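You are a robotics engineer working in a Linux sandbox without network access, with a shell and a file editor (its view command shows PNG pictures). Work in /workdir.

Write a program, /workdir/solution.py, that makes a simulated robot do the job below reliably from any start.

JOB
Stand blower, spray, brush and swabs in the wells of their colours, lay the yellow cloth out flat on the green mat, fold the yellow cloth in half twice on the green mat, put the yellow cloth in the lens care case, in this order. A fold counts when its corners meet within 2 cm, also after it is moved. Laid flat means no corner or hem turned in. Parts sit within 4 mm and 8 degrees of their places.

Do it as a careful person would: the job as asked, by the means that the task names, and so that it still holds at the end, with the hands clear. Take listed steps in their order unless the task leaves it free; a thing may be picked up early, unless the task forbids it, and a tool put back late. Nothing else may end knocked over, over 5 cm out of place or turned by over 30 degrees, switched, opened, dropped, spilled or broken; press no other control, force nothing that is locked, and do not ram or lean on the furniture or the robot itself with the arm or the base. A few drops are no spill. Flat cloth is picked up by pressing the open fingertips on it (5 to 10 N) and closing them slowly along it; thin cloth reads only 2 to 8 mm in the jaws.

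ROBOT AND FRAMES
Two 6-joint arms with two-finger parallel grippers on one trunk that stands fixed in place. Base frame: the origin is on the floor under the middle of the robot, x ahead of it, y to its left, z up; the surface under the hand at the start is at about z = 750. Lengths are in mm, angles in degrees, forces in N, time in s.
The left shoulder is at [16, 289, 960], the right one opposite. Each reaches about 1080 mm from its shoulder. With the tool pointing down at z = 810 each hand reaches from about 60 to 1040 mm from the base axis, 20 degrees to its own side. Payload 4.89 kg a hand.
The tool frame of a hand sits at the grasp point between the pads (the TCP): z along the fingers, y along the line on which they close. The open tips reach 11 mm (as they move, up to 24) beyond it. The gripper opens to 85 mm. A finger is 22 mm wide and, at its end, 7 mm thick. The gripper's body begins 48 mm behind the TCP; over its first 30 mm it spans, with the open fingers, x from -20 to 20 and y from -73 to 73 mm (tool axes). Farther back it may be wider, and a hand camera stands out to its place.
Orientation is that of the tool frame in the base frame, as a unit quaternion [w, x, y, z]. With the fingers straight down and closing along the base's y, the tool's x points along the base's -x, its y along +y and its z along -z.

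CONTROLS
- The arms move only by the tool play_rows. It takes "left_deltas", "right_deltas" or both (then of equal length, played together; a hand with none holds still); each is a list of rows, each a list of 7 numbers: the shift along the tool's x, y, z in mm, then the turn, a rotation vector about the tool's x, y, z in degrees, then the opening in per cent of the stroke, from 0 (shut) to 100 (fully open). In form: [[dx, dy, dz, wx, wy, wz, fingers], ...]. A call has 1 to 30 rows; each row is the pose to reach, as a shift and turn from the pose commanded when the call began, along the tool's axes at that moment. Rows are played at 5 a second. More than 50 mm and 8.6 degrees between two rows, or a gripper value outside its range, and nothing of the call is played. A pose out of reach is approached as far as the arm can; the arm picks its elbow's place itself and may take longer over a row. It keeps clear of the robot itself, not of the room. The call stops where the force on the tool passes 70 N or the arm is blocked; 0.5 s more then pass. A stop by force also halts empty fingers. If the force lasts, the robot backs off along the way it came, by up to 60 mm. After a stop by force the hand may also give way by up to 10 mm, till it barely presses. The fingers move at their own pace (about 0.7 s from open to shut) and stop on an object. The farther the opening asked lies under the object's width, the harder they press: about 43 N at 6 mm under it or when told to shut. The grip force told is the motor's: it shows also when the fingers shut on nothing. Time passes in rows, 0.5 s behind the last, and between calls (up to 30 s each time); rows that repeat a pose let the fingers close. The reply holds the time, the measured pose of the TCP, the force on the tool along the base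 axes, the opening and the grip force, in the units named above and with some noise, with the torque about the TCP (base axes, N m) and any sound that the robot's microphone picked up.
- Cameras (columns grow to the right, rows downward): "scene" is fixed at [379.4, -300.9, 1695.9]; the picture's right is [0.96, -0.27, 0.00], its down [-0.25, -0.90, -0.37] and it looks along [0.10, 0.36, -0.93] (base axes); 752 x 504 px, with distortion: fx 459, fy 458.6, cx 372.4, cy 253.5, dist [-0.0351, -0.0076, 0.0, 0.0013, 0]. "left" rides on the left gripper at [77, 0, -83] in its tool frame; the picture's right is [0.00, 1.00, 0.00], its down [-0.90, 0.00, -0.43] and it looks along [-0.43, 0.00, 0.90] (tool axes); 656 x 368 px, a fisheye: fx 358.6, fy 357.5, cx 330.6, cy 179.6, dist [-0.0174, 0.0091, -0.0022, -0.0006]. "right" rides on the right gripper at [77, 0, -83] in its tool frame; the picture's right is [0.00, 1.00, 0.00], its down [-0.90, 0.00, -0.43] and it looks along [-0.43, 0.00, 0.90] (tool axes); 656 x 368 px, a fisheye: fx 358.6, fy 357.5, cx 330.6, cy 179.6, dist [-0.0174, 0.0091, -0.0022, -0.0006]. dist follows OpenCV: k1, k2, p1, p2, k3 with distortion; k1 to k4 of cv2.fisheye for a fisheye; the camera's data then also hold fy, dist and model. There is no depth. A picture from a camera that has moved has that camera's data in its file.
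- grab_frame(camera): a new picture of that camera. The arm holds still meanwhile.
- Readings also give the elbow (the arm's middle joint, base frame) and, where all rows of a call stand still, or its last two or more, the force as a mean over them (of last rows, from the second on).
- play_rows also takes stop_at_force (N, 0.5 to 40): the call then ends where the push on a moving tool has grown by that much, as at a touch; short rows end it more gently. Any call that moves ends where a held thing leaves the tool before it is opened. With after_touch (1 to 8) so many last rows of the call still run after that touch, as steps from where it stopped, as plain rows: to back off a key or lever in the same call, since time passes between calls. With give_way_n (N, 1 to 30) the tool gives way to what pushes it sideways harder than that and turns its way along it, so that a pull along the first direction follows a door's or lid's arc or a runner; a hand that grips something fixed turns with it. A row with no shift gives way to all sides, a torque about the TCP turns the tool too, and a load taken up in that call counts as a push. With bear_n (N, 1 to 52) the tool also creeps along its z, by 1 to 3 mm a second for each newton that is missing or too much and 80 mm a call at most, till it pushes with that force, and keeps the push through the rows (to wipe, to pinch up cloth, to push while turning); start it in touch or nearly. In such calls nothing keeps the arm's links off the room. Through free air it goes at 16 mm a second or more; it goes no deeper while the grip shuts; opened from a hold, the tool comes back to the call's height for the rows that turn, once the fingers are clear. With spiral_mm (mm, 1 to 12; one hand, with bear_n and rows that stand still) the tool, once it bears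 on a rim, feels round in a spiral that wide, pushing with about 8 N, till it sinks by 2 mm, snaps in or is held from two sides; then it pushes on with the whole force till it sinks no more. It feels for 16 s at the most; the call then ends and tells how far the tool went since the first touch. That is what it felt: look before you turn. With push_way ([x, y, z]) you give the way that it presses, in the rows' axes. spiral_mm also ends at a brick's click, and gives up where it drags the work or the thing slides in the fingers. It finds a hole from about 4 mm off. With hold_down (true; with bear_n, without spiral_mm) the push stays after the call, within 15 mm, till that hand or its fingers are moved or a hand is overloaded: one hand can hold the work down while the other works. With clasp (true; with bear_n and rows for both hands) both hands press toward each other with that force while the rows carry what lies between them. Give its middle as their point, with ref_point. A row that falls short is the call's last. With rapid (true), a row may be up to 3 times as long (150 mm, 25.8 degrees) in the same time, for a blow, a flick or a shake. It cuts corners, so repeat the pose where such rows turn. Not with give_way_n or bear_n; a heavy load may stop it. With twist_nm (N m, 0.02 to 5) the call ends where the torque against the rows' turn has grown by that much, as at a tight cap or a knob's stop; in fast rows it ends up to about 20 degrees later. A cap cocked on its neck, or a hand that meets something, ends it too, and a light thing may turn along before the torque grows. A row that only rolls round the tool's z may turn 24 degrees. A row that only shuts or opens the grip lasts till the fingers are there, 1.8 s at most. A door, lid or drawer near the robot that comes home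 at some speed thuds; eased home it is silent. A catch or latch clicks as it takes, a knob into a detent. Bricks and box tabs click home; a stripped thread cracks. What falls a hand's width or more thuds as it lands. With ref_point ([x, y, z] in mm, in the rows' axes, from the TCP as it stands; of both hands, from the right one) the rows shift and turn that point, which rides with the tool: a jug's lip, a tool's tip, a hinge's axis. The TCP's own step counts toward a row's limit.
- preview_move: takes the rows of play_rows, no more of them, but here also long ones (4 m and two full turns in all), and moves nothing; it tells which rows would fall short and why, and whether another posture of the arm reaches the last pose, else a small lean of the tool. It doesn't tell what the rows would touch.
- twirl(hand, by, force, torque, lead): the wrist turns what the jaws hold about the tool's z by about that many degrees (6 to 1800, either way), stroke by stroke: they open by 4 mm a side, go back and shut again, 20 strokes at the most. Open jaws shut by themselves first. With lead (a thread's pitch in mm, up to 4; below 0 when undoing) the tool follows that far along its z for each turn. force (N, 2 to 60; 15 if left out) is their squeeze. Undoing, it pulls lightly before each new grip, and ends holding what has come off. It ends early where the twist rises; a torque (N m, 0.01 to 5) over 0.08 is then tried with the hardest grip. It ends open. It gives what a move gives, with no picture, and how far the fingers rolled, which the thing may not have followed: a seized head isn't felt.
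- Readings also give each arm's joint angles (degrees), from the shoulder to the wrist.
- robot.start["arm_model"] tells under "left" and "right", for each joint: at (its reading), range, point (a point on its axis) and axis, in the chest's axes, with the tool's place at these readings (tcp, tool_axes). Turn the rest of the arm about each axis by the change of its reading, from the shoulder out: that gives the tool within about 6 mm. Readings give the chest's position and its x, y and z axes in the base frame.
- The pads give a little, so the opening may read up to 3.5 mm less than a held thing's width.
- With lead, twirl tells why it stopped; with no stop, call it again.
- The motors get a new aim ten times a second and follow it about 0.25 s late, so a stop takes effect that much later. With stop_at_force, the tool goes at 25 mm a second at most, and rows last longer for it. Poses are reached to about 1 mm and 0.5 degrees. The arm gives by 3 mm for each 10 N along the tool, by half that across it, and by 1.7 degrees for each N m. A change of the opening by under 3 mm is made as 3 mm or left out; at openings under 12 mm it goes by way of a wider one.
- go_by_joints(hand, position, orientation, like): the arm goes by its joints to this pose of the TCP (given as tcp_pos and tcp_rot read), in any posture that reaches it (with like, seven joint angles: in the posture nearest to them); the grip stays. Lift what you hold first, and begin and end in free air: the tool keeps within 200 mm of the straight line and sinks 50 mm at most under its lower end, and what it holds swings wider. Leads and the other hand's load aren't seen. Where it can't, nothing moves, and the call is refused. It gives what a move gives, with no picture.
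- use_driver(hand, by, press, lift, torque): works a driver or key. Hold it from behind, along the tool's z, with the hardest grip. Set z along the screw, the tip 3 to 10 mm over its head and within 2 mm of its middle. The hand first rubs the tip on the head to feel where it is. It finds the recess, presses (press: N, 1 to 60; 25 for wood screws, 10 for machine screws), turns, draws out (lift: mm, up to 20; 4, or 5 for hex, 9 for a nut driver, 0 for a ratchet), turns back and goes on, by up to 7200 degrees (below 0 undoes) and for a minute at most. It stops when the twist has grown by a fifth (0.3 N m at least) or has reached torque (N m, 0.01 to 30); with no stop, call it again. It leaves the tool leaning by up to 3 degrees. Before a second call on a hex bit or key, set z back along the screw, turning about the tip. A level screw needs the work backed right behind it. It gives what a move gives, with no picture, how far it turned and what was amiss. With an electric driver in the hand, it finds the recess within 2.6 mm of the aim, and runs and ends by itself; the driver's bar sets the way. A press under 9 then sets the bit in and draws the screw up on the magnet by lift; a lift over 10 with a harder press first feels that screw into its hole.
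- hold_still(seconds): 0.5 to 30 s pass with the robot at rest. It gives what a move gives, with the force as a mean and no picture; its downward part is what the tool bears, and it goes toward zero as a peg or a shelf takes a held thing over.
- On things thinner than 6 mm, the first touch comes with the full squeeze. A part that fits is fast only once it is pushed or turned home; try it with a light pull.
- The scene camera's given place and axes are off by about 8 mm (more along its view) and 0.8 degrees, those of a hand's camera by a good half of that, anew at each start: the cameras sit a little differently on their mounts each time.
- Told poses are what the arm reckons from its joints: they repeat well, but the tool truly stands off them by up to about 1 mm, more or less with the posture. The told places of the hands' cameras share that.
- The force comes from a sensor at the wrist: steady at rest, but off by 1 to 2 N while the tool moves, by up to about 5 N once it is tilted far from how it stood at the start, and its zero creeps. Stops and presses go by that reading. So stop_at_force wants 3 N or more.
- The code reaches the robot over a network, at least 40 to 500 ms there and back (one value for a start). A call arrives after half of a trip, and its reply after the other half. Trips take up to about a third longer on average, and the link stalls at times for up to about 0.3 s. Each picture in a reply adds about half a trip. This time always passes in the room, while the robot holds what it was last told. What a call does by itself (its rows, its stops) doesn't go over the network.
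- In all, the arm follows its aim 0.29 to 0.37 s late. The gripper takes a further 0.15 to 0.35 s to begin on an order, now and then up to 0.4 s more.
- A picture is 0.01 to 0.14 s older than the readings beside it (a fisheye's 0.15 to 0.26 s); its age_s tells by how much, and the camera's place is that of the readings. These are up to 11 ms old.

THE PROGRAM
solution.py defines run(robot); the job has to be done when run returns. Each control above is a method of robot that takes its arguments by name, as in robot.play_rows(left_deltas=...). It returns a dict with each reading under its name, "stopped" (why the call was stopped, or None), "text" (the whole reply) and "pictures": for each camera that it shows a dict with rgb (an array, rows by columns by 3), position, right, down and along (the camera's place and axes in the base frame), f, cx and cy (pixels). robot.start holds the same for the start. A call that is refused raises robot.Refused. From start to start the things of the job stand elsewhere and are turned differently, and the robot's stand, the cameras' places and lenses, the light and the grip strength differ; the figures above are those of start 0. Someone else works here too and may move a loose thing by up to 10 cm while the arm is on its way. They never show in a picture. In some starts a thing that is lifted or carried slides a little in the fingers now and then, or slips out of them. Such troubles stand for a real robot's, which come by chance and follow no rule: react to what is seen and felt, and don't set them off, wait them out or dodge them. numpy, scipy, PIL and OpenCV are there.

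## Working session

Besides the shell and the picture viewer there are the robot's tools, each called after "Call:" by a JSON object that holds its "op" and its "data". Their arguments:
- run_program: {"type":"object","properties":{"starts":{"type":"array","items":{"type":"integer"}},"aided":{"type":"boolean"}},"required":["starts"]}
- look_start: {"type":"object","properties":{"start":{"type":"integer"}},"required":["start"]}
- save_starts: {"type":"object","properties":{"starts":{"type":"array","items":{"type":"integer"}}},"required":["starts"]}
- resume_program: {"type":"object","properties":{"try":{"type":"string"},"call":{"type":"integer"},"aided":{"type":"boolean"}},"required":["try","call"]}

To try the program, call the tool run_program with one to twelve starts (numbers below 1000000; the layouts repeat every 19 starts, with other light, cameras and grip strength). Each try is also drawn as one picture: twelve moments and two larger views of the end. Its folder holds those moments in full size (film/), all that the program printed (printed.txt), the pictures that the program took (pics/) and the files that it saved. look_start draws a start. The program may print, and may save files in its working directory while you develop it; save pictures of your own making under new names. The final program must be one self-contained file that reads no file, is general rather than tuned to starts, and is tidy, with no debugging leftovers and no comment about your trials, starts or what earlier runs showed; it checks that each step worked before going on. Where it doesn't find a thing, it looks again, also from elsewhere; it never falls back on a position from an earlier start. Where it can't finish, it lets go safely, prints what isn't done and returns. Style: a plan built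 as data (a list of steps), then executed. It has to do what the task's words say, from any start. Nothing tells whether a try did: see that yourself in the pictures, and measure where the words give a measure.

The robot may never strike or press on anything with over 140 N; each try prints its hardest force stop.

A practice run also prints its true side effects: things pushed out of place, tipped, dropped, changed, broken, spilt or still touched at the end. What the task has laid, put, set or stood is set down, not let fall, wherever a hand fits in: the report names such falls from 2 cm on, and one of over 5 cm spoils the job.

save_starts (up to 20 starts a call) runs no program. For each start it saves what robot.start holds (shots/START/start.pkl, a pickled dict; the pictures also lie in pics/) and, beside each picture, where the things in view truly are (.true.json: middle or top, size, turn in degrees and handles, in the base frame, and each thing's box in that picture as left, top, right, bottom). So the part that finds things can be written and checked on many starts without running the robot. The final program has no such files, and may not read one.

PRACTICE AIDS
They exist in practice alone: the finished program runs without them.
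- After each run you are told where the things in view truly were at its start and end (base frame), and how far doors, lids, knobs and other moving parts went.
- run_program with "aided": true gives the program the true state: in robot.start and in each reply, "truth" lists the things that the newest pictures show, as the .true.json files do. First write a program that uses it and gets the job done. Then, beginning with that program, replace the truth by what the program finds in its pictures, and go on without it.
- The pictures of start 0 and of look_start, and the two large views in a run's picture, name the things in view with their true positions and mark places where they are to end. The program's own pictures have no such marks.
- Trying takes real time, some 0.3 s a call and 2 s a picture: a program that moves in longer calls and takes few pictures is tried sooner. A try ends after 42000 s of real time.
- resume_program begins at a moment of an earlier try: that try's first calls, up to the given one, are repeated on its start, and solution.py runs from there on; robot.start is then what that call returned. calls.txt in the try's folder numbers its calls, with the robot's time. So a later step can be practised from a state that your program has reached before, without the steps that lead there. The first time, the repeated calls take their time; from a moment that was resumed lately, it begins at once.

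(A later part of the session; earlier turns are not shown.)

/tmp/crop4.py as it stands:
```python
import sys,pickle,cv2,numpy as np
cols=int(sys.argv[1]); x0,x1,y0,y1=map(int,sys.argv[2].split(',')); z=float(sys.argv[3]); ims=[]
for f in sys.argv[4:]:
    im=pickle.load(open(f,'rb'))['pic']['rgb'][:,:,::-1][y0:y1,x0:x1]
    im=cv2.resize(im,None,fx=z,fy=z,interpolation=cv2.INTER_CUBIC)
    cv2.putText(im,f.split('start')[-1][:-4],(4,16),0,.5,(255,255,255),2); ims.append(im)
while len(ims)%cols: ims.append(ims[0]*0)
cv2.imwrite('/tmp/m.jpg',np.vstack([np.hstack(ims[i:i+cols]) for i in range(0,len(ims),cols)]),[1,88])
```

Call:
{"op": "run_program", "data": {"starts": [171,172,175,176,179,181,183,184,188,195,200,202], "aided": true}}

```text
start 171: the program ran to its end; ended at 482 s after 198 calls; force stops 0; side effects: lk cloth is still touched; picture: runs/043_start171/film.png
truly, at the start (base frame, mm): lens care case middle [581.0, 244.0, 766.0], turned -1.0 degrees; orange air blower middle [425.0, -238.0, 799.0], turned 104.0 degrees; blue spray bottle middle [510.0, -295.0, 791.0], turned 121.0 degrees; green lens brush middle [509.0, -173.0, 794.0], turned -173.0 degrees; purple swab tube middle [445.0, -330.0, 787.0], turned 134.0 degrees; yellow cloth middle [618.0, -222.0, 764.0], its own corners [[629.0, -134.0, 751.0], [566.0, -193.0, 751.0], [543.0, -328.0, 751.0], [720.0, -211.0, 751.0]], 39% lying open; green mat top [544.0, 60.0, 752.0], turned -90.0 degrees; lens care case top [580.0, 206.0, 757.0], turned -1.0 degrees; lens cap middle [783.0, -383.0, 822.0], turned -78.0 degrees; focus ring middle [792.0, -381.0, 822.0], turned to 20.0 degrees (shut 0.0, open 120.0); tilt foot middle [826.0, -306.0, 857.0], turned -77.0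 degrees; rubber foot middle [880.0, -395.0, 868.0], turned -78.0 degrees; console power button middle [824.0, 107.0, 788.0], slid to -0.0 (shut 0.0, open 2.0); rubber foot middle [831.0, -172.0, 868.0], turned -78.0 degrees; red video plug middle [568.0, -653.0, 756.0], turned 0.0 degrees; red video plug middle [526.0, -653.0, 756.0], turned 0.0 degrees
truly, at the end (base frame, mm): lens care case middle [581.0, 352.0, 765.0], turned -1.0 degrees; orange air blower middle [425.0, -238.0, 799.0], turned 104.0 degrees; blue spray bottle middle [510.0, -295.0, 791.0], turned 121.0 degrees; green lens brush middle [509.0, -173.0, 794.0], turned -173.0 degrees; purple swab tube middle [445.0, -330.0, 787.0], turned 134.0 degrees; yellow cloth middle [538.0, 45.0, 754.0], its own corners [[415.0, 167.0, 756.0], [657.0, 168.0, 752.0], [663.0, -78.0, 753.0], [419.0, -78.0, 753.0]], 98% lying open; green mat top [544.0, 60.0, 752.0], turned -90.0 degrees; lens care case top [580.0, 315.0, 756.0], turned -1.0 degrees; console power button middle [824.0, 107.0, 788.0], slid to -0.0 (shut 0.0, open 2.0); rubber foot middle [831.0, -172.0, 868.0], turned -78.0 degrees; dust filter middle [915.0, -125.0, 817.0], turned -78.0 degrees; games console middle [958.0, 215.0, 777.0], turned -90.0 degrees; tilt foot middle [826.0, -306.0, 857.0], turned -77.0 degrees; projector middle [917.0, -270.0, 810.0], turned -78.0 degrees; rubber foot middle [986.0, -137.0, 868.0], turned -78.0 degrees; lens cap middle [783.0, -383.0, 822.0], turned -78.0 degrees
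truly, parts that move: focus ring turns from 0 (shut) to 120 (open) degrees: 20 at the start, 20 to 20 on the way, 20 at the end; console power button slides from 0 (shut) to 2 (open) mm: -0 at the start, -0 to -0 on the way, -0 at the end

start 172: the program ran to its end; ended at 496 s after 233 calls; force stops 0; side effects: lk cloth is still touched; picture: runs/043_start172/film.png
truly, at the start (base frame, mm): lens care case middle [565.0, 178.0, 766.0], turned 69.0 degrees; orange air blower middle [445.0, -235.0, 799.0], turned 171.0 degrees; blue spray bottle middle [514.0, -248.0, 791.0], turned 105.0 degrees; green lens brush middle [437.0, -326.0, 794.0], turned -83.0 degrees; purple swab tube middle [509.0, -396.0, 787.0], turned -1.0 degrees; yellow cloth middle [639.0, -291.0, 763.0], its own corners [[627.0, -197.0, 751.0], [578.0, -267.0, 751.0], [566.0, -381.0, 751.0], [752.0, -284.0, 751.0]], 40% lying open; green mat top [544.0, 10.0, 752.0], turned -90.0 degrees; lens care case top [600.0, 164.0, 757.0], turned 69.0 degrees; console power button middle [824.0, 57.0, 788.0], slid to -0.0 (shut 0.0, open 2.0); lens cap middle [783.0, -433.0, 822.0], turned -78.0 degrees; tilt foot middle [826.0, -356.0, 857.0], turned -77.0 degrees; focus ring middle [792.0, -431.0, 822.0], turned to 20.0 degrees (shut 0.0, open 120.0); rubber foot middle [831.0, -222.0, 868.0], turned -78.0 degrees; rubber foot middle [880.0, -445.0, 868.0], turned -78.0 degrees; remote control middle [770.0, 450.0, 759.0], turned -6.0 degrees
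truly, at the end (base frame, mm): lens care case middle [564.0, 307.0, 765.0], turned 69.0 degrees; orange air blower middle [445.0, -235.0, 799.0], turned 171.0 degrees; blue spray bottle middle [514.0, -248.0, 791.0], turned 105.0 degrees; green lens brush middle [437.0, -326.0, 794.0], turned -83.0 degrees; purple swab tube middle [509.0, -396.0, 787.0], turned -1.0 degrees; yellow cloth middle [534.0, 0.0, 756.0], its own corners [[428.0, 55.0, 755.0], [526.0, -115.0, 755.0], [529.0, -123.0, 753.0], [429.0, 60.0, 756.0]], 47% lying open; green mat top [544.0, 10.0, 752.0], turned -90.0 degrees; lens care case top [599.0, 294.0, 756.0], turned 69.0 degrees; console power button middle [824.0, 57.0, 788.0], slid to -0.0 (shut 0.0, open 2.0); rubber foot middle [831.0, -222.0, 868.0], turned -78.0 degrees; dust filter middle [915.0, -175.0, 817.0], turned -78.0 degrees; games console middle [958.0, 165.0, 777.0], turned -90.0 degrees
truly, parts that move: console power button slides from 0 (shut) to 2 (open) mm: -0 at the start, -0 to -0 on the way, -0 at the end; focus ring turns from 0 (shut) to 120 (open) degrees: 20 at the start, 20 to 20 on the way, 20 at the end

start 175: the program ran to its end; ended at 449 s after 187 calls; force stops 0; side effects: lk cloth is still touched; picture: runs/043_start175/film.png
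truly, at the start (base frame, mm): lens care case middle [523.0, 428.0, 764.0], turned 93.0 degrees; orange air blower middle [439.0, -151.0, 799.0], turned -53.0 degrees; blue spray bottle middle [507.0, -338.0, 791.0], turned -77.0 degrees; green lens brush middle [398.0, -89.0, 794.0], turned 117.0 degrees; purple swab tube middle [481.0, -261.0, 787.0], turned 85.0 degrees; yellow cloth middle [589.0, -212.0, 765.0], its own corners [[587.0, -122.0, 751.0], [534.0, -188.0, 751.0], [537.0, -277.0, 759.0], [685.0, -175.0, 753.0]], 35% lying open; green mat top [494.0, 110.0, 752.0], turned -90.0 degrees; lens care case top [560.0, 430.0, 755.0], turned 93.0 degrees; tilt foot middle [776.0, -256.0, 857.0], turned -78.0 degrees; rubber foot middle [781.0, -122.0, 868.0], turned -78.0 degrees; lens cap middle [733.0, -333.0, 822.0], turned -78.0 degrees; focus ring middle [742.0, -331.0, 822.0], turned to 20.0 degrees (shut 0.0, open 120.0); rubber foot middle [830.0, -345.0, 868.0], turned -78.0 degrees; projector middle [867.0, -220.0, 810.0], turned -78.0 degrees; dust filter middle [865.0, -75.0, 817.0], turned -78.0 degrees; rubber foot middle [985.0, -311.0, 868.0], turned -78.0 degrees
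truly, at the end (base frame, mm): lens care case middle [523.0, 428.0, 764.0], turned 93.0 degrees; orange air blower middle [439.0, -151.0, 799.0], turned -53.0 degrees; blue spray bottle middle [507.0, -338.0, 791.0], turned -77.0 degrees; green lens brush middle [402.0, -138.0, 761.0], turned -177.0 degrees; purple swab tube middle [481.0, -261.0, 787.0], turned 85.0 degrees; yellow cloth middle [436.0, 102.0, 944.0], its own corners [[435.0, -15.0, 1043.0], [441.0, 197.0, 1034.0], [415.0, 228.0, 832.0], [457.0, -8.0, 827.0]], 14% lying open; green mat top [494.0, 110.0, 752.0], turned -90.0 degrees; lens care case top [560.0, 430.0, 755.0], turned 93.0 degrees; rubber foot middle [781.0, -122.0, 868.0], turned -78.0 degrees; console power button middle [774.0, 157.0, 788.0], slid to -0.0 (shut 0.0, open 2.0)
truly, parts that move: focus ring turns from 0 (shut) to 120 (open) degrees: 20 at the start, 20 to 20 on the way, 20 at the end; console power button slides from 0 (shut) to 2 (open) mm: -0 at the start, -0 to -0 on the way, -0 at the end

start 176: the program ran to its end; ended at 478 s after 197 calls; force stops 0; side effects: lk cloth is still touched; picture: runs/043_start176/film.png
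truly, at the start (base frame, mm): lens care case middle [655.0, 334.0, 765.0], turned 18.0 degrees; orange air blower middle [534.0, -201.0, 799.0], turned 83.0 degrees; blue spray bottle middle [614.0, -150.0, 791.0], turned 131.0 degrees; green lens brush middle [590.0, -218.0, 794.0], turned -27.0 degrees; purple swab tube middle [609.0, -388.0, 787.0], turned -173.0 degrees; yellow cloth middle [719.0, -285.0, 763.0], its own corners [[709.0, -178.0, 751.0], [659.0, -261.0, 751.0], [654.0, -389.0, 759.0], [792.0, -293.0, 751.0]], 38% lying open; green mat top [644.0, 60.0, 752.0], turned -90.0 degrees; lens care case top [667.0, 298.0, 756.0], turned 18.0 degrees; lens cap middle [883.0, -383.0, 822.0], turned -78.0 degrees; tilt foot middle [926.0, -306.0, 857.0], turned -78.0 degrees; focus ring middle [892.0, -381.0, 822.0], turned to 20.0 degrees (shut 0.0, open 120.0); rubber foot middle [931.0, -172.0, 868.0], turned -78.0 degrees; projector middle [1017.0, -270.0, 810.0], turned -78.0 degrees; red video plug middle [668.0, -653.0, 756.0], turned 0.0 degrees; dust filter middle [1015.0, -125.0, 817.0], turned -78.0 degrees; red video plug middle [626.0, -653.0, 756.0], turned 0.0 degrees
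truly, at the end (base frame, mm): lens care case middle [655.0, 373.0, 765.0], turned 18.0 degrees; orange air blower middle [534.0, -201.0, 799.0], turned 83.0 degrees; blue spray bottle middle [614.0, -150.0, 791.0], turned 131.0 degrees; green lens brush middle [590.0, -218.0, 794.0], turned -27.0 degrees; purple swab tube middle [609.0, -388.0, 787.0], turned -173.0 degrees; yellow cloth middle [717.0, 50.0, 758.0], its own corners [[672.0, -74.0, 753.0], [642.0, -64.0, 764.0], [676.0, 182.0, 765.0], [692.0, 163.0, 755.0]], 48% lying open; green mat top [644.0, 60.0, 752.0], turned -90.0 degrees; lens care case top [667.0, 337.0, 756.0], turned 18.0 degrees; console power button middle [924.0, 107.0, 788.0], slid to -0.0 (shut 0.0, open 2.0); tilt foot middle [926.0, -306.0, 857.0], turned -78.0 degrees; games console middle [1058.0, 215.0, 777.0], turned -90.0 degrees; projector middle [1017.0, -270.0, 810.0], turned -78.0 degrees; lens cap middle [883.0, -383.0, 822.0], turned -78.0 degrees; focus ring middle [892.0, -381.0, 822.0], turned to 20.0 degrees (shut 0.0, open 120.0); remote control middle [870.0, 500.0, 759.0], turned -6.0 degrees
truly, parts that move: focus ring turns from 0 (shut) to 120 (open) degrees: 20 at the start, 20 to 20 on the way, 20 at the end; brown spares box lid flap turns from 90 (shut) to 0 (open) degrees: 0 at the start, 0 to 0 on the way, 0 at the end; console power button slides from 0 (shut) to 2 (open) mm: -0 at the start, -0 to -0 on the way, -0 at the end

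start 179: the program ran to its end; ended at 447 s after 181 calls; force stops 0; side effects: lk cloth is still touched; picture: runs/043_start179/film.png
truly, at the start (base frame, mm): lens care case middle [535.0, 241.0, 766.0], turned 98.0 degrees; orange air blower middle [434.0, -193.0, 799.0], turned -11.0 degrees; blue spray bottle middle [387.0, -275.0, 791.0], turned -33.0 degrees; green lens brush middle [414.0, -354.0, 794.0], turned 131.0 degrees; purple swab tube middle [521.0, -438.0, 787.0], turned 177.0 degrees; yellow cloth middle [576.0, -239.0, 766.0], its own corners [[583.0, -146.0, 751.0], [531.0, -217.0, 751.0], [508.0, -351.0, 751.0], [670.0, -214.0, 754.0]], 37% lying open; green mat top [494.0, 60.0, 752.0], turned -90.0 degrees; lens care case top [572.0, 247.0, 757.0], turned 98.0 degrees; lens cap middle [733.0, -383.0, 822.0], turned -78.0 degrees; focus ring middle [742.0, -381.0, 822.0], turned to 20.0 degrees (shut 0.0, open 120.0); console power button middle [774.0, 107.0, 788.0], slid to -0.0 (shut 0.0, open 2.0); tilt foot middle [776.0, -306.0, 857.0], turned -77.0 degrees; rubber foot middle [830.0, -395.0, 868.0], turned -78.0 degrees; red video plug middle [518.0, -653.0, 756.0], turned 0.0 degrees; red video plug middle [476.0, -653.0, 756.0], turned 0.0 degrees; rubber foot middle [781.0, -172.0, 868.0], turned -78.0 degrees
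truly, at the end (base frame, mm): lens care case middle [536.0, 375.0, 764.0], turned 98.0 degrees; orange air blower middle [434.0, -193.0, 799.0], turned -11.0 degrees; blue spray bottle middle [387.0, -275.0, 791.0], turned -33.0 degrees; green lens brush middle [414.0, -354.0, 794.0], turned 131.0 degrees; purple swab tube middle [521.0, -438.0, 787.0], turned 177.0 degrees; yellow cloth middle [430.0, 63.0, 1019.0], its own corners [[430.0, 145.0, 1075.0], [434.0, 20.0, 929.0], [417.0, -103.0, 1021.0], [430.0, 113.0, 920.0]], 15% lying open; green mat top [494.0, 60.0, 752.0], turned -90.0 degrees; lens care case top [573.0, 380.0, 755.0], turned 98.0 degrees; rubber foot middle [781.0, -172.0, 868.0], turned -78.0 degrees; console power button middle [774.0, 107.0, 788.0], slid to -0.0 (shut 0.0, open 2.0)
truly, parts that move: focus ring turns from 0 (shut) to 120 (open) degrees: 20 at the start, 20 to 20 on the way, 20 at the end; console power button slides from 0 (shut) to 2 (open) mm: -0 at the start, -0 to -0 on the way, -0 at the end

start 181: the program ran to its end; ended at 457 s after 219 calls; force stops 0; side effects: lk cloth is still touched; picture: runs/043_start181/film.png
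truly, at the start (base frame, mm): lens care case middle [677.0, 358.0, 764.0], turned -167.0 degrees; orange air blower middle [550.0, -219.0, 799.0], turned -122.0 degrees; blue spray bottle middle [656.0, -496.0, 791.0], turned -118.0 degrees; green lens brush middle [639.0, -184.0, 794.0], turned -177.0 degrees; purple swab tube middle [548.0, -328.0, 787.0], turned 178.0 degrees; yellow cloth middle [724.0, -309.0, 765.0], its own corners [[720.0, -208.0, 751.0], [664.0, -280.0, 751.0], [680.0, -420.0, 780.0], [819.0, -265.0, 754.0]], 38% lying open; green mat top [644.0, 10.0, 752.0], turned -90.0 degrees; lens care case top [668.0, 395.0, 755.0], turned -167.0 degrees; lens cap middle [883.0, -433.0, 822.0], turned -78.0 degrees; tilt foot middle [926.0, -356.0, 857.0], turned -77.0 degrees; focus ring middle [892.0, -431.0, 822.0], turned to 20.0 degrees (shut 0.0, open 120.0); rubber foot middle [931.0, -222.0, 868.0], turned -78.0 degrees; rubber foot middle [980.0, -445.0, 868.0], turned -78.0 degrees
truly, at the end (base frame, mm): lens care case middle [677.0, 358.0, 764.0], turned -167.0 degrees; orange air blower middle [550.0, -219.0, 799.0], turned -122.0 degrees; blue spray bottle middle [656.0, -496.0, 791.0], turned -118.0 degrees; green lens brush middle [681.0, -202.0, 761.0], turned -113.0 degrees; purple swab tube middle [548.0, -328.0, 787.0], turned 178.0 degrees; yellow cloth middle [639.0, 56.0, 764.0], its own corners [[627.0, 142.0, 760.0], [594.0, -46.0, 752.0], [612.0, 124.0, 768.0], [613.0, 125.0, 755.0]], 27% lying open; green mat top [644.0, 10.0, 752.0], turned -90.0 degrees; lens care case top [668.0, 395.0, 755.0], turned -167.0 degrees; console power button middle [924.0, 57.0, 788.0], slid to -0.0 (shut 0.0, open 2.0); rubber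 foot middle [931.0, -222.0, 868.0], turned -78.0 degrees; remote control middle [870.0, 450.0, 759.0], turned -6.0 degrees; dust filter middle [1015.0, -175.0, 817.0], turned -78.0 degrees; games console middle [1058.0, 165.0, 777.0], turned -90.0 degrees
truly, parts that move: focus ring turns from 0 (shut) to 120 (open) degrees: 20 at the start, 20 to 20 on the way, 20 at the end; brown spares box lid flap turns from 90 (shut) to 0 (open) degrees: 0 at the start, 0 to 0 on the way, 0 at the end; brown spares box right lid wing turns from 90 (shut) to 0 (open) degrees: 0 at the start, 0 to 0 on the way, 0 at the end; console power button slides from 0 (shut) to 2 (open) mm: -0 at the start, -0 to -0 on the way, -0 at the end

start 183: the program ran to its end; ended at 464 s after 188 calls; force stops 0; side effects: lk cloth is still touched; picture: runs/043_start183/film.png
truly, at the start (base frame, mm): lens care case middle [568.0, 440.0, 764.0], turned 29.0 degrees; orange air blower middle [442.0, -82.0, 799.0], turned 28.0 degrees; blue spray bottle middle [467.0, -241.0, 791.0], turned 10.0 degrees; green lens brush middle [458.0, -306.0, 794.0], turned 118.0 degrees; purple swab tube middle [526.0, -274.0, 787.0], turned 155.0 degrees; yellow cloth middle [633.0, -184.0, 764.0], its own corners [[625.0, -79.0, 751.0], [574.0, -158.0, 751.0], [568.0, -264.0, 781.0], [713.0, -185.0, 751.0]], 34% lying open; green mat top [544.0, 110.0, 752.0], turned -90.0 degrees; lens care case top [587.0, 407.0, 755.0], turned 29.0 degrees; tilt foot middle [826.0, -256.0, 857.0], turned -78.0 degrees; lens cap middle [783.0, -333.0, 822.0], turned -78.0 degrees; focus ring middle [792.0, -331.0, 822.0], turned to 20.0 degrees (shut 0.0, open 120.0); console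 power button middle [824.0, 157.0, 788.0], slid to -0.0 (shut 0.0, open 2.0)
truly, at the end (base frame, mm): lens care case middle [568.0, 440.0, 764.0], turned 29.0 degrees; orange air blower middle [442.0, -82.0, 799.0], turned 28.0 degrees; blue spray bottle middle [467.0, -241.0, 791.0], turned 10.0 degrees; green lens brush middle [458.0, -306.0, 794.0], turned 118.0 degrees; purple swab tube middle [526.0, -274.0, 787.0], turned 155.0 degrees; yellow cloth middle [530.0, 97.0, 755.0], its own corners [[625.0, -26.0, 754.0], [630.0, 216.0, 753.0], [411.0, 223.0, 753.0], [416.0, -25.0, 753.0]], 92% lying open; green mat top [544.0, 110.0, 752.0], turned -90.0 degrees; lens care case top [587.0, 407.0, 755.0], turned 29.0 degrees; dust filter middle [915.0, -75.0, 817.0], turned -78.0 degrees; tilt foot middle [826.0, -256.0, 857.0], turned -78.0 degrees; games console middle [958.0, 265.0, 777.0], turned -90.0 degrees; lens cap middle [783.0, -333.0, 822.0], turned -78.0 degrees; projector middle [917.0, -220.0, 810.0], turned -78.0 degrees; focus ring middle [792.0, -331.0, 822.0], turned to 20.0 degrees (shut 0.0, open 120.0); remote control middle [770.0, 550.0, 759.0], turned -6.0 degrees
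truly, parts that move: focus ring turns from 0 (shut) to 120 (open) degrees: 20 at the start, 20 to 20 on the way, 20 at the end; console power button slides from 0 (shut) to 2 (open) mm: -0 at the start, -0 to -0 on the way, -0 at the end

start 184: the program ran to its end; ended at 477 s after 199 calls; force stops 0; side effects: lk cloth is still touched; picture: runs/043_start184/film.png
truly, at the start (base frame, mm): lens care case middle [686.0, 236.0, 766.0], turned 17.0 degrees; orange air blower middle [633.0, -134.0, 799.0], turned -4.0 degrees; blue spray bottle middle [664.0, -414.0, 791.0], turned -11.0 degrees; green lens brush middle [640.0, -336.0, 794.0], turned 91.0 degrees; purple swab tube middle [512.0, -217.0, 787.0], turned 13.0 degrees; yellow cloth middle [704.0, -283.0, 767.0], its own corners [[706.0, -197.0, 751.0], [660.0, -270.0, 751.0], [655.0, -398.0, 754.0], [789.0, -246.0, 752.0]], 34% lying open; green mat top [644.0, 60.0, 752.0], turned -90.0 degrees; lens care case top [697.0, 200.0, 757.0], turned 17.0 degrees
truly, at the end (base frame, mm): lens care case middle [686.0, 375.0, 765.0], turned 17.0 degrees; orange air blower middle [509.0, -182.0, 774.0], turned 65.0 degrees; blue spray bottle middle [664.0, -414.0, 791.0], turned -11.0 degrees; green lens brush middle [640.0, -336.0, 794.0], turned 91.0 degrees; purple swab tube middle [511.0, -220.0, 787.0], turned 13.0 degrees; yellow cloth middle [712.0, 67.0, 758.0], its own corners [[745.0, 154.0, 783.0], [762.0, -87.0, 763.0], [578.0, -17.0, 754.0], [654.0, 212.0, 753.0]], 66% lying open; green mat top [644.0, 60.0, 752.0], turned -90.0 degrees; lens care case top [698.0, 339.0, 756.0], turned 17.0 degrees; console power button middle [924.0, 107.0, 788.0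], slid to -0.0 (shut 0.0, open 2.0); rubber foot middle [931.0, -172.0, 868.0], turned -78.0 degrees; dust filter middle [1015.0, -125.0, 817.0], turned -78.0 degrees; tilt foot middle [926.0, -306.0, 857.0], turned -78.0 degrees; games console middle [1058.0, 215.0, 777.0], turned -90.0 degrees; projector middle [1017.0, -270.0, 810.0], turned -78.0 degrees; lens cap middle [883.0, -383.0, 822.0], turned -78.0 degrees; focus ring middle [892.0, -381.0, 822.0], turned to 20.0 degrees (shut 0.0, open 120.0)
truly, parts that move: focus ring turns from 0 (shut) to 120 (open) degrees: 20 at the start, 20 to 20 on the way, 20 at the end; console power button slides from 0 (shut) to 2 (open) mm: -0 at the start, -0 to -0 on the way, -0 at the end; brown spares box right lid wing turns from 90 (shut) to 0 (open) degrees: 0 at the start, 0 to 0 on the way, 0 at the end

start 188: the program ran to its end; ended at 446 s after 188 calls; force stops 0; side effects: lk cloth is still touched; picture: runs/043_start188/film.png
truly, at the start (base frame, mm): lens care case middle [797.0, 215.0, 765.0], turned 80.0 degrees; orange air blower middle [661.0, -475.0, 799.0], turned 91.0 degrees; blue spray bottle middle [587.0, -208.0, 791.0], turned -20.0 degrees; green lens brush middle [587.0, -262.0, 794.0], turned -132.0 degrees; purple swab tube middle [636.0, -199.0, 787.0], turned 93.0 degrees; yellow cloth middle [781.0, -315.0, 763.0], its own corners [[766.0, -223.0, 751.0], [715.0, -295.0, 751.0], [744.0, -444.0, 757.0], [883.0, -283.0, 751.0]], 43% lying open; green mat top [694.0, 10.0, 752.0], turned -90.0 degrees; lens care case top [834.0, 208.0, 757.0], turned 80.0 degrees; lens cap middle [933.0, -433.0, 822.0], turned -78.0 degrees; tilt foot middle [976.0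, -356.0, 857.0], turned -78.0 degrees; focus ring middle [942.0, -431.0, 822.0], turned to 20.0 degrees (shut 0.0, open 120.0); rubber foot middle [981.0, -222.0, 868.0], turned -78.0 degrees
truly, at the end (base frame, mm): lens care case middle [796.0, 294.0, 764.0], turned 80.0 degrees; orange air blower middle [661.0, -475.0, 799.0], turned 91.0 degrees; blue spray bottle middle [587.0, -208.0, 791.0], turned -20.0 degrees; green lens brush middle [587.0, -262.0, 794.0], turned -132.0 degrees; purple swab tube middle [636.0, -199.0, 787.0], turned 93.0 degrees; yellow cloth middle [686.0, 1.0, 756.0], its own corners [[714.0, -134.0, 756.0], [708.0, -124.0, 765.0], [573.0, 75.0, 768.0], [577.0, 70.0, 764.0]], 48% lying open; green mat top [694.0, 10.0, 752.0], turned -90.0 degrees; lens care case top [833.0, 287.0, 755.0], turned 80.0 degrees; console power button middle [974.0, 57.0, 788.0], slid to -0.0 (shut 0.0, open 2.0); rubber foot middle [981.0, -222.0, 868.0], turned -78.0 degrees; dust filter middle [1065.0, -175.0, 817.0], turned -78.0 degrees; tilt foot middle [976.0, -356.0, 857.0], turned -78.0 degrees; rubber foot middle [1136.0, -188.0, 868.0], turned -78.0 degrees; games console middle [1108.0, 165.0, 777.0], turned -90.0 degrees; projector middle [1067.0, -320.0, 810.0], turned -78.0 degrees; lens cap middle [933.0, -433.0, 822.0], turned -78.0 degrees
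truly, parts that move: focus ring turns from 0 (shut) to 120 (open) degrees: 20 at the start, 20 to 20 on the way, 20 at the end; brown spares box right lid wing turns from 90 (shut) to 0 (open) degrees: 0 at the start, 0 to 0 on the way, 0 at the end; brown spares box lid flap turns from 90 (shut) to 0 (open) degrees: 0 at the start, 0 to 0 on the way, 0 at the end; console power button slides from 0 (shut) to 2 (open) mm: -0 at the start, -0 to -0 on the way, -0 at the end; brown spares box lid turns from 90 (shut) to 0 (open) degrees: -0 at the start, -0 to -0 on the way, -0 at the end

start 195: the program ran to its end; ended at 485 s after 223 calls; force stops 0; side effects: lk cloth is still touched; picture: runs/043_start195/film.png
truly, at the start (base frame, mm): lens care case middle [655.0, 334.0, 765.0], turned 18.0 degrees; orange air blower middle [534.0, -201.0, 799.0], turned 83.0 degrees; blue spray bottle middle [614.0, -150.0, 791.0], turned 131.0 degrees; green lens brush middle [590.0, -218.0, 794.0], turned -27.0 degrees; purple swab tube middle [609.0, -388.0, 787.0], turned -173.0 degrees; yellow cloth middle [719.0, -285.0, 763.0], its own corners [[709.0, -178.0, 751.0], [659.0, -261.0, 751.0], [654.0, -389.0, 759.0], [792.0, -293.0, 751.0]], 38% lying open; green mat top [644.0, 60.0, 752.0], turned -90.0 degrees; lens care case top [667.0, 298.0, 756.0], turned 18.0 degrees; lens cap middle [883.0, -383.0, 822.0], turned -78.0 degrees; tilt foot middle [926.0, -306.0, 857.0], turned -78.0 degrees; focus ring middle [892.0, -381.0, 822.0], turned to 20.0 degrees (shut 0.0, open 120.0); rubber foot middle [931.0, -172.0, 868.0], turned -78.0 degrees; projector middle [1017.0, -270.0, 810.0], turned -78.0 degrees; red video plug middle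 [668.0, -653.0, 756.0], turned 0.0 degrees; red video plug middle [626.0, -653.0, 756.0], turned 0.0 degrees; white power plug middle [583.0, -653.0, 755.0], turned 0.0 degrees
truly, at the end (base frame, mm): lens care case middle [654.0, 374.0, 765.0], turned 18.0 degrees; orange air blower middle [534.0, -201.0, 799.0], turned 83.0 degrees; blue spray bottle middle [614.0, -150.0, 791.0], turned 131.0 degrees; green lens brush middle [590.0, -218.0, 794.0], turned -27.0 degrees; purple swab tube middle [609.0, -388.0, 787.0], turned -173.0 degrees; yellow cloth middle [544.0, 300.0, 816.0], its own corners [[552.0, 248.0, 784.0], [569.0, 257.0, 753.0], [571.0, 248.0, 751.0], [544.0, 260.0, 751.0]], 8% lying open; green mat top [644.0, 60.0, 752.0], turned -90.0 degrees; lens care case top [666.0, 338.0, 756.0], turned 18.0 degrees; white power plug middle [541.0, -653.0, 755.0], turned 0.0 degrees; white power plug middle [583.0, -653.0, 755.0], turned 0.0 degrees; remote control middle [870.0, 500.0, 759.0], turned -6.0 degrees; red video plug middle [626.0, -653.0, 756.0], turned 0.0 degrees; console power button middle [924.0, 107.0, 788.0], slid to -0.0 (shut 0.0, open 2.0); white power lead middle [562.0, -781.0, 753.0]; red video plug middle [668.0, -653.0, 756.0], turned 0.0 degrees
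truly, parts that move: focus ring turns from 0 (shut) to 120 (open) degrees: 20 at the start, 20 to 20 on the way, 20 at the end; console power button slides from 0 (shut) to 2 (open) mm: -0 at the start, -0 to -0 on the way, -0 at the end; brown spares box lid flap turns from 90 (shut) to 0 (open) degrees: 0 at the start, 0 to 0 on the way, 0 at the end

start 200: the program ran to its end; ended at 434 s after 206 calls; force stops 0; side effects: lk cloth is still touched; picture: runs/043_start200/film.png
truly, at the start (base frame, mm): lens care case middle [677.0, 358.0, 764.0], turned -167.0 degrees; orange air blower middle [550.0, -219.0, 799.0], turned -122.0 degrees; blue spray bottle middle [656.0, -496.0, 791.0], turned -118.0 degrees; green lens brush middle [639.0, -184.0, 794.0], turned -177.0 degrees; purple swab tube middle [548.0, -328.0, 787.0], turned 178.0 degrees; yellow cloth middle [724.0, -309.0, 765.0], its own corners [[720.0, -208.0, 751.0], [664.0, -280.0, 751.0], [680.0, -420.0, 780.0], [819.0, -265.0, 754.0]], 38% lying open; green mat top [644.0, 10.0, 752.0], turned -90.0 degrees; lens care case top [668.0, 395.0, 755.0], turned -167.0 degrees; lens cap middle [883.0, -433.0, 822.0], turned -78.0 degrees; focus ring middle [892.0, -431.0, 822.0], turned to 20.0 degrees (shut 0.0, open 120.0); tilt foot middle [926.0, -356.0, 857.0], turned -77.0 degrees; rubber foot middle [931.0, -222.0, 868.0], turned -78.0 degrees; red video plug middle [668.0, -703.0, 756.0], turned 0.0 degrees; red video plug middle [626.0, -703.0, 756.0], turned 0.0 degrees; white power plug middle [583.0, -703.0, 755.0], turned 0.0 degrees; white power plug middle [541.0, -703.0, 755.0], turned 0.0 degrees
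truly, at the end (base frame, mm): lens care case middle [677.0, 358.0, 764.0], turned -167.0 degrees; orange air blower middle [550.0, -219.0, 799.0], turned -122.0 degrees; blue spray bottle middle [656.0, -496.0, 791.0], turned -118.0 degrees; green lens brush middle [676.0, -179.0, 761.0], turned -93.0 degrees; purple swab tube middle [548.0, -328.0, 787.0], turned 178.0 degrees; yellow cloth middle [652.0, 26.0, 762.0], its own corners [[622.0, 125.0, 754.0], [637.0, 129.0, 766.0], [620.0, -74.0, 754.0], [617.0, -73.0, 753.0]], 32% lying open; green mat top [644.0, 10.0, 752.0], turned -90.0 degrees; lens care case top [668.0, 395.0, 755.0], turned -167.0 degrees; console power button middle [924.0, 57.0, 788.0], slid to -0.0 (shut 0.0, open 2.0); rubber foot middle [931.0, -222.0, 868.0], turned -78.0 degrees; dust filter middle [1015.0, -175.0, 817.0], turned -78.0 degrees; remote control middle [870.0, 450.0, 759.0], turned -6.0 degrees; tilt foot middle [926.0, -356.0, 857.0], turned -77.0 degrees; games console middle [1058.0, 165.0, 777.0], turned -90.0 degrees
truly, parts that move: focus ring turns from 0 (shut) to 120 (open) degrees: 20 at the start, 20 to 20 on the way, 20 at the end; console power button slides from 0 (shut) to 2 (open) mm: -0 at the start, -0 to -0 on the way, -0 at the end; brown spares box lid flap turns from 90 (shut) to 0 (open) degrees: 0 at the start, 0 to 0 on the way, 0 at the end

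start 202: the program ran to its end; ended at 486 s after 197 calls; force stops 0; side effects: lk cloth is still touched; picture: runs/043_start202/film.png
truly, at the start (base frame, mm): lens care case middle [568.0, 440.0, 764.0], turned 29.0 degrees; orange air blower middle [442.0, -82.0, 799.0], turned 28.0 degrees; blue spray bottle middle [467.0, -241.0, 791.0], turned 10.0 degrees; green lens brush middle [458.0, -306.0, 794.0], turned 118.0 degrees; purple swab tube middle [526.0, -274.0, 787.0], turned 155.0 degrees; yellow cloth middle [633.0, -184.0, 764.0], its own corners [[625.0, -79.0, 751.0], [574.0, -158.0, 751.0], [568.0, -264.0, 781.0], [713.0, -185.0, 751.0]], 34% lying open; green mat top [544.0, 110.0, 752.0], turned -90.0 degrees; lens care case top [587.0, 407.0, 755.0], turned 29.0 degrees; console power button middle [824.0, 157.0, 788.0], slid to -0.0 (shut 0.0, open 2.0); games console middle [958.0, 265.0, 777.0], turned -90.0 degrees; tilt foot middle [826.0, -256.0, 857.0], turned -78.0 degrees; rubber foot middle [831.0, -122.0, 868.0], turned -78.0 degrees; lens cap middle [783.0, -333.0, 822.0], turned -78.0 degrees; focus ring middle [792.0, -331.0, 822.0], turned to 20.0 degrees (shut 0.0, open 120.0); remote control middle [770.0, 550.0, 759.0], turned -6.0 degrees; microfibre cloth middle [953.0, 548.0, 753.0], its own corners [[860.0, 645.0, 753.0], [854.0, 460.0, 753.0], [1040.0, 453.0, 753.0], [1046.0, 638.0, 753.0]], 100% lying open
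truly, at the end (base frame, mm): lens care case middle [568.0, 440.0, 764.0], turned 29.0 degrees; orange air blower middle [521.0, -81.0, 770.0], turned 100.0 degrees; blue spray bottle middle [467.0, -241.0, 791.0], turned 10.0 degrees; green lens brush middle [458.0, -306.0, 794.0], turned 118.0 degrees; purple swab tube middle [526.0, -274.0, 787.0], turned 155.0 degrees; yellow cloth middle [564.0, 401.0, 769.0], its own corners [[577.0, 335.0, 756.0], [560.0, 357.0, 756.0], [491.0, 430.0, 759.0], [470.0, 383.0, 758.0]], 29% lying open; green mat top [544.0, 110.0, 752.0], turned -90.0 degrees; lens care case top [587.0, 407.0, 755.0], turned 29.0 degrees; remote control middle [770.0, 550.0, 759.0], turned -6.0 degrees; white power plug middle [441.0, -603.0, 755.0], turned 0.0 degrees; console power button middle [824.0, 157.0, 788.0], slid to -0.0 (shut 0.0, open 2.0); white power plug middle [483.0, -603.0, 755.0], turned 0.0 degrees; red video plug middle [526.0, -603.0, 756.0], turned 0.0 degrees; red video plug middle [568.0, -603.0, 756.0], turned 0.0 degrees; white power lead middle [462.0, -731.0, 753.0]; games console middle [958.0, 265.0, 777.0], turned -90.0 degrees
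truly, parts that move: console power button slides from 0 (shut) to 2 (open) mm: -0 at the start, -0 to -0 on the way, -0 at the end; focus ring turns from 0 (shut) to 120 (open) degrees: 20 at the start, 20 to 20 on the way, 20 at the end
```

```bash
cd /workdir/runs; for d in 043_start*; do echo "== $d"; grep -E "ENDS|TAKEN|TRUE hem pinched|HEM|GAPS (fold1|fold2|tray|hang )|TAUT2|SETBACK|SCOOP|PACKED|NOT FLAT|Error" $d/log.txt | sed -E "s/ENDS \[[^]]*\] \[[^]]*\]/ENDS/; s/TRUE hem pinched.*sides/  sides/; s/<function take_R2 at [0-9a-fx]*>/R2/; s/'//g; s/^\[([0-9]+) [0-9.]+\|([0-9]+)\]/\1|\2/; s/SCOOP ([0-9.]+ [0-9.]+) \[[^]]*\]/SCOOP \1/" | cut -c1-130; done
```

```text
== 043_start171
107|1944 GAPS fold1 [248, 249, 17, 3, 247, 248] [126.8  249.97] 34.72 0.98
107|1944 ENDS {take: R2, stroke: 22, contact: 8, lean: 28}
115|2053 HEM [0.96 1.57 1.61 1.52 1.58 1.47 1.53]
122|2217 SETBACK Slipped(stopped in row 3 (left hand): the held thing left the tool; the commanded pose is now the measured one) o
== 043_start172
116|1980 GAPS fold1 [246, 245, 4, 2, 247, 246] [126.93 249.62] 34.98 0.98
116|1980 ENDS {start: -1, contact: 8, lean: 28, force: 6, pin: 40}
124|2078 HEM [3.91 3.53 3.16 2.78 1.99 1.74 1.51]
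133|2331   sides [200.0, 5.0, 210.0, 5.0]
133|2331 TAKEN True [2.9, 2.9]
143|2507 SETBACK Slipped(stopped in row 3 (right hand): the held thing left the tool; the commanded pose is now the measured one) 
189|3132 GAPS fold1 [246, 249, 3, 4, 245, 247] [126.22 251.17] 34.94 0.99
189|3132 ENDS {start: -1, contact: 8, lean: 28, force: 6, pin: 40}
197|3206 HEM [0.53 0.73 0.78 0.82 0.87 0.53 0.3 ]
206|3502   sides [197.0, 8.0, 206.0, 7.0]
206|3502 TAKEN True [3.1, 2.9]
219|3688 ENDS {take: R2, stroke: 20, contact: 7, lean: 28}
227|3795 HEM [2.26 3.5  3.77 3.78 3.61 2.08 1.66]
== 043_start175
82|1876 GAPS fold1 [3, 247, 245, 246, 245, 3] [127.15 251.54] 34.32 0.98
82|1876 ENDS {start: -1, contact: 6, lean: 28, force: 6, pin: 0}
90|1994 HEM [2.54 2.77 2.96 3.07 3.14 3.08 2.99]
97|2172   sides [5.0, 203.0, 2.0, 207.0]
97|2172 TAKEN True [2.8, 3.6]
100|2243 TAUT2 88.78 91.56 [2.8, 3.6]
111|2532 GAPS fold2 [3, 13, 10, 13, 10, 14] [133.4 126.6] 0.96
124|2698 SCOOP 3.6 3.6 {depth: 45, rock: 0, again: False}
127|2747 GAPS hang [16, 31, 23, 32, 28, 10] 3.6
141|2975 GAPS tray [14, 15, 12, 13, 17, 7] [126.79 135.  ] 0.95
141|2975 PACKED
== 043_start176
104|2033 GAPS fold1 [2, 250, 244, 248, 242, 6] [127.16 253.26] 34.86 0.99
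104|2033 ENDS {start: -1, contact: 6, lean: 28, force: 6, pin: 0}
112|2135 HEM [1.9  1.62 1.55 1.39 1.36 1.28 1.25]
119|2347   sides [4.0, 215.0, 14.0, 198.0]
119|2347 TAKEN True [2.3, 2.6]
129|2510 SETBACK Slipped(stopped in row 3 (left hand): the held thing left the tool; the commanded pose is now the measured one) o
== 043_start179
93|1967 GAPS fold1 [245, 250, 2, 5, 244, 249] [127.06 250.85] 35.19 0.98
93|1967 ENDS {start: 1, contact: 7, lean: 28, force: 6, pin: 0}
101|2080 HEM [0.9  0.83 0.89 0.7  0.63 0.56 0.62]
108|2254   sides [208.0, 13.0, 211.0, 6.0]
108|2254 TAKEN True [1.9, 3.5]
111|2342 TAUT2 87.87 88.83 [1.9, 3.5]
122|2644 GAPS fold2 [11, 5, 3, 14, 12, 3] [132.2  126.98] 0.96
135|2774 SCOOP 4.5 3.5 {depth: 38, rock: 0, again: False}
138|2827 GAPS hang [61, 66, 58, 12, 17, 17] 3.5
152|3083 GAPS tray [52, 54, 53, 13, 12, 2] [141.06 134.35] 0.88
152|3083 PACKED
== 043_start181
104|2133 GAPS fold1 [247, 248, 6, 3, 242, 243] [127.54 249.82] 35.0 0.98
104|2133 ENDS {start: -1, contact: 6, lean: 28, force: 6, pin: 40}
112|2232 HEM [0.17 0.27 0.18 0.13 0.23 0.3  0.24]
121|2457   sides [205.0, 5.0, 210.0, 4.0]
121|2457 TAKEN True [2.5, 3.6]
124|2513 TAUT2 89.84 94.7 [2.5, 3.6]
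135|2702 GAPS fold2 [13, 10, 9, 6, 9, 6] [132.99 129.93] 0.96
148|2812 SCOOP 4.3 2.9 {depth: 38, rock: 0, again: False}
166|2980 SCOOP 4.7 2.9 {depth: 29, rock: 0, again: False}
187|3196 SCOOP 3.2 3.2 {depth: 27, rock: 25, again: False}
190|3248 GAPS hang [27, 28, 27, 3, 6, 6] 3.2
202|3490 GAPS tray [28, 24, 27, 6, 1, 5] [134.6  136.48] 0.95
202|3490 PACKED
== 043_start183
109|2597 NOT FLAT the yellow cloth does not lie flat
== 043_start184
96|1794 GAPS fold1 [248, 249, 3, 3, 248, 249] [127.02 249.4 ] 34.81 0.98
96|1794 ENDS {start: -1, contact: 6, lean: 32, force: 6, pin: 40}
104|1925 HEM [-0.09 -0.14 -0.07 -0.12  0.07  0.02  0.09]
113|2207   sides [199.0, 7.0, 214.0, 11.0]
113|2207 TAKEN True [2.1, 2.9]
126|2390 ENDS {start: -1, contact: 6, lean: 28, force: 6, pin: 0}
134|2470 HEM [0.83 2.21 4.64 7.56 9.   8.33 6.73]
141|2654   sides [203.0, 7.0, 212.0, 4.0]
141|2654 TAKEN True [3.1, 2.9]
154|2797 ENDS {take: R2, stroke: 20, contact: 7, lean: 28}
162|2874 HEM [-0.06  0.71  0.79  0.91  0.77  0.61  0.48]
169|3030 SETBACK Slipped(stopped in row 3 (left hand): the held thing left the tool; the commanded pose is now the measured one) o
== 043_start188
93|1854 GAPS fold1 [246, 248, 5, 6, 244, 246] [126.86 250.19] 34.88 0.99
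93|1854 ENDS {take: R2, stroke: 18, contact: 6, lean: 28}
101|1999 HEM [1.48 1.69 1.75 1.8  2.02 2.2  2.41]
108|2179 SETBACK Slipped(stopped in row 3 (left hand): the held thing left the tool; the commanded pose is now the measured one) o
== 043_start195
116|2356 GAPS fold1 [246, 250, 2, 5, 244, 248] [126.89 250.96] 35.03 0.98
116|2356 ENDS {start: -1, contact: 6, lean: 28, force: 4, pin: 0}
124|2444 HEM [ 0.19 -0.13 -0.22 -0.13  0.06  0.13  0.06]
131|2589   sides [193.0, 8.0, 211.0, 12.0]
131|2589 TAKEN True [1.6, 3.2]
134|2649 TAUT2 89.34 91.82 [1.6, 3.2]
145|2838 GAPS fold2 [15, 26, 16, 13, 20, 22] [136.15 126.12] 0.95
158|2962 SCOOP 6.4 2.4 {depth: 22, rock: 0, again: True}
176|3183 SCOOP 3.2 2.8 {depth: 38, rock: 0, again: True}
194|3446 SCOOP 3.2 2.8 {depth: 29, rock: 0, again: False}
215|3727 SCOOP 3.2 3.2 {depth: 27, rock: 25, again: False}
218|3788 GAPS hang [36, 39, 39, 10, 27, 30] 3.2
== 043_start200
91|2017 GAPS fold1 [5, 252, 245, 247, 240, 7] [127.32 254.37] 34.04 0.97
91|2017 ENDS {start: -1, contact: 6, lean: 28, force: 4, pin: 40}
99|2128 HEM [25.   -0.59 -0.57 -0.28  0.02  0.18  0.33]
108|2321   sides [7.0, 206.0, 3.0, 212.0]
108|2321 TAKEN True [2.4, 3.1]
111|2402 TAUT2 88.52 95.87 [2.4, 3.1]
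122|2652 GAPS fold2 [8, 18, 11, 13, 9, 12] [134.   131.99] 0.94
135|2761 SCOOP 5.6 2.8 {depth: 38, rock: 0, again: True}
156|2963 SCOOP 5.9 3.1 {depth: 27, rock: 25, again: True}
174|3139 SCOOP 9.4 3.5 {depth: 29, rock: 0, again: False}
177|3189 GAPS hang [36, 26, 20, 35, 38, 9] 3.5
189|3483 GAPS tray [28, 21, 17, 14, 26, 12] [141.29 129.94] 0.94
189|3483 PACKED
== 043_start202
97|2197 GAPS fold1 [244, 245, 5, 1, 246, 247] [128.1  251.18] 34.97 0.98
97|2197 ENDS {start: -1, contact: 8, lean: 32, force: 6, pin: 0}
105|2315 HEM [3.22 2.88 2.42 1.68 1.63 1.29 1.21]
112|2528   sides [207.0, 5.0, 212.0, 3.0]
112|2528 TAKEN True [3.6, 4.4]
115|2619 TAUT2 88.14 95.68 [3.6, 4.4]
126|2827 GAPS fold2 [14, 10, 7, 7, 15, 9] [132.43 130.27] 0.97
139|2966 SCOOP 9.1 3.9 {depth: 29, rock: 0, again: True}
157|3213 SCOOP 3.6 3.6 {depth: 22, rock: 0, again: True}
175|3485 SCOOP 9.9 8.8 {depth: 38, rock: 0, again: False}
178|3533 GAPS hang [39, 171, 151, 135, 121, 77] 8.8
192|3810 GAPS tray [24, 125, 119, 102, 98, 58] [210.4  115.18] 0.71
192|3810 SETBACK Spoiled() t call last):
    pack(b); note(PACKED); save_state(b, ftray{cycle})
```

```bash
cd /workdir/runs; f(){ d=043_start$1; shift; for c in "$@"; do ls $d/v${c}_right.pkl; done; }; python /tmp/crop4.py 6 190,470,120,330 1.05 $(f 172 124 130 133 197 203 206) $(f 175 090 094 097) $(f 176 112 116 119) $(f 179 101 105 108) $(f 181 112 118 121) $(f 184 104 110 113 134 138 141) $(f 195 124 128 131) $(f 200 099 105 108) $(f 202 105 109 112)
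```

```text
(no output)
```

View /tmp/m.jpg

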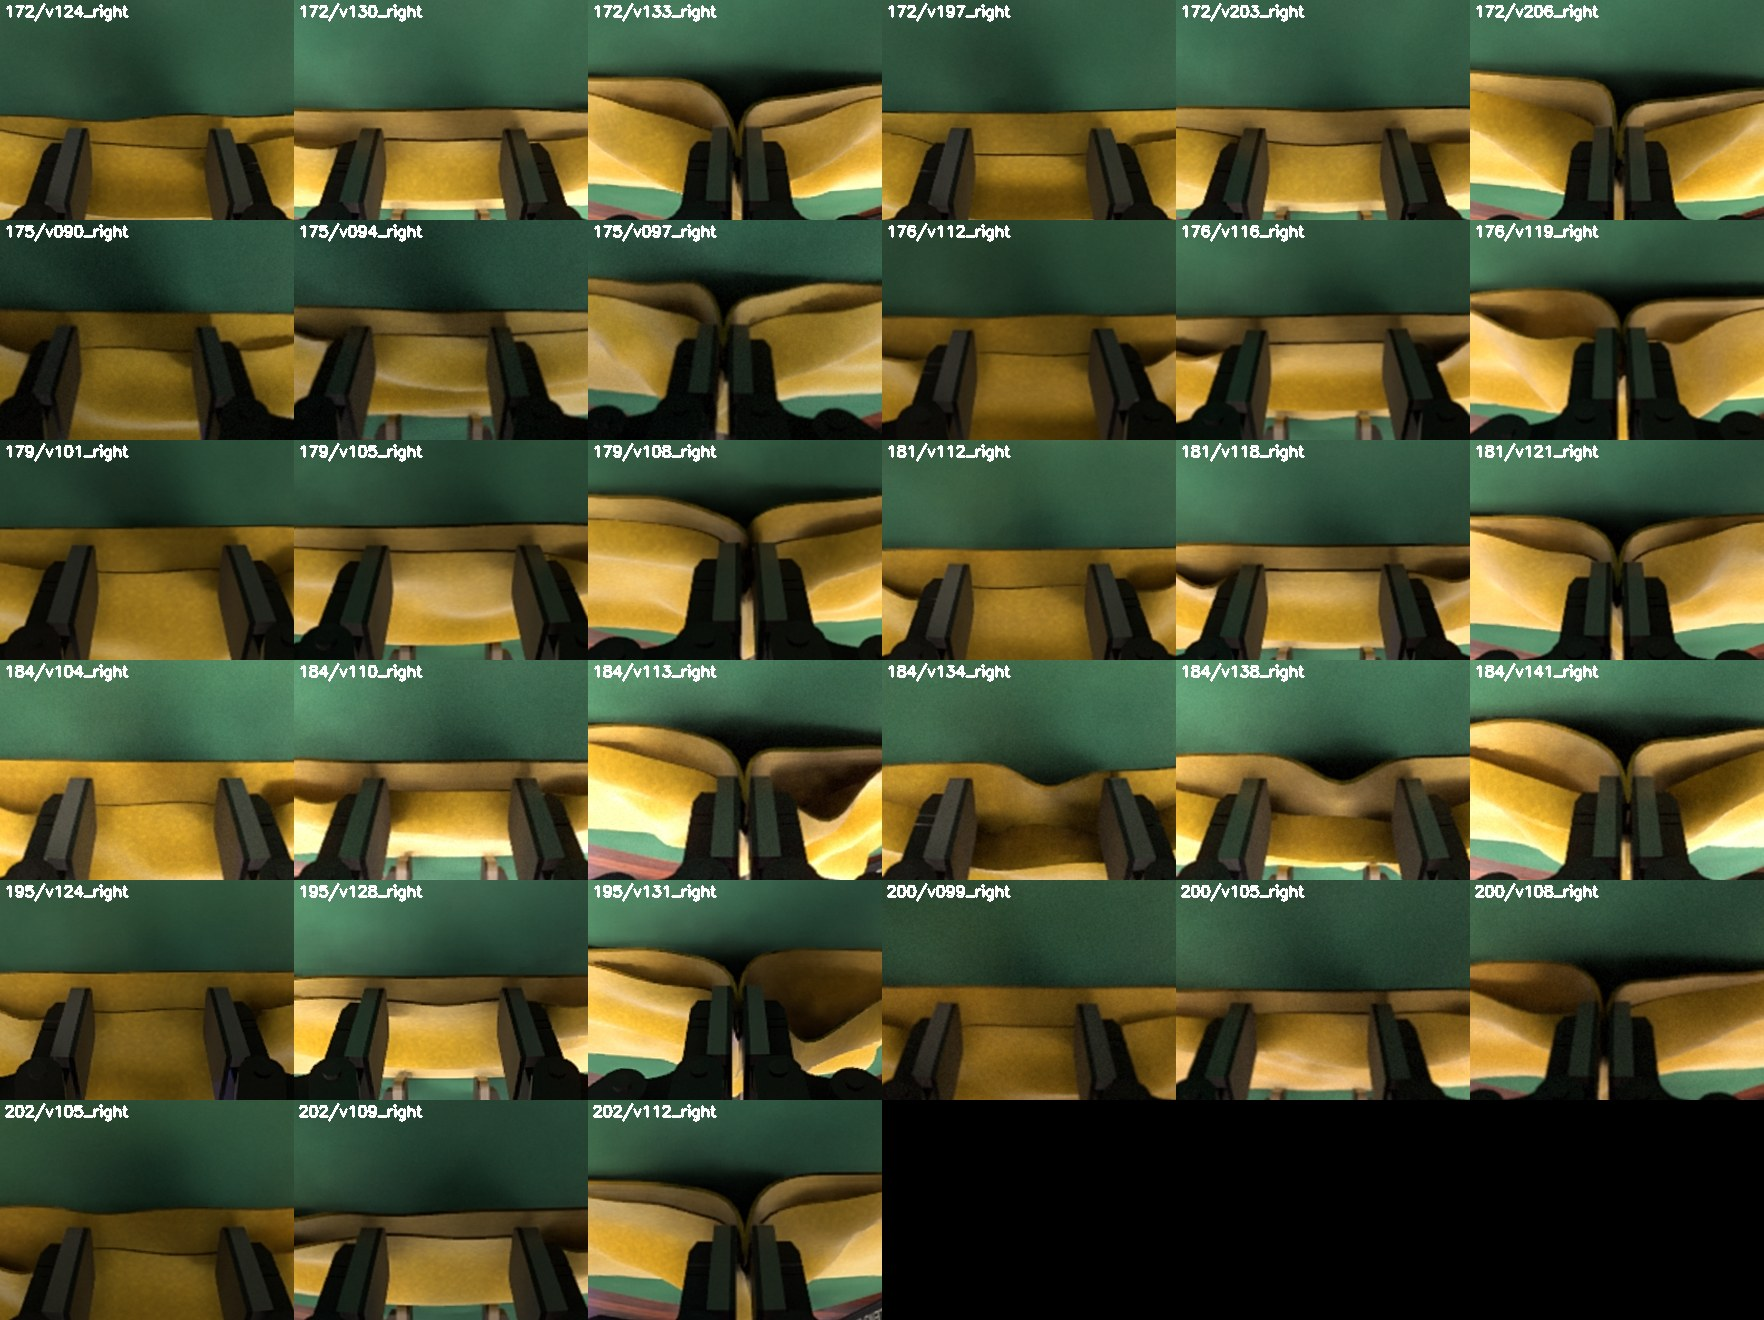

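```bash
cd /workdir/runs; g(){ d=043_start$1; c=$2; n=$3; ls $d/v*_left.pkl | awk -v c=$c '{k=$0; sub(/.*\/v/,"",k); k=k+0; if (k<=c+1) print}' | tail -$n; }; python /tmp/crop4.py 8 215,445,110,320 1.0 $(g 175 124 4) $(g 179 135 4) $(g 181 148 4) $(g 181 166 4) $(g 181 187 5 | sed 3d) $(g 195 158 4) $(g 195 176 4) $(g 195 194 4) $(g 200 135 4) $(g 200 156 5 | sed 3d) $(g 200 174 4) $(g 202 139 4) $(g 202 157 4) $(g 202 175 4)
```

```text
(no output)
```

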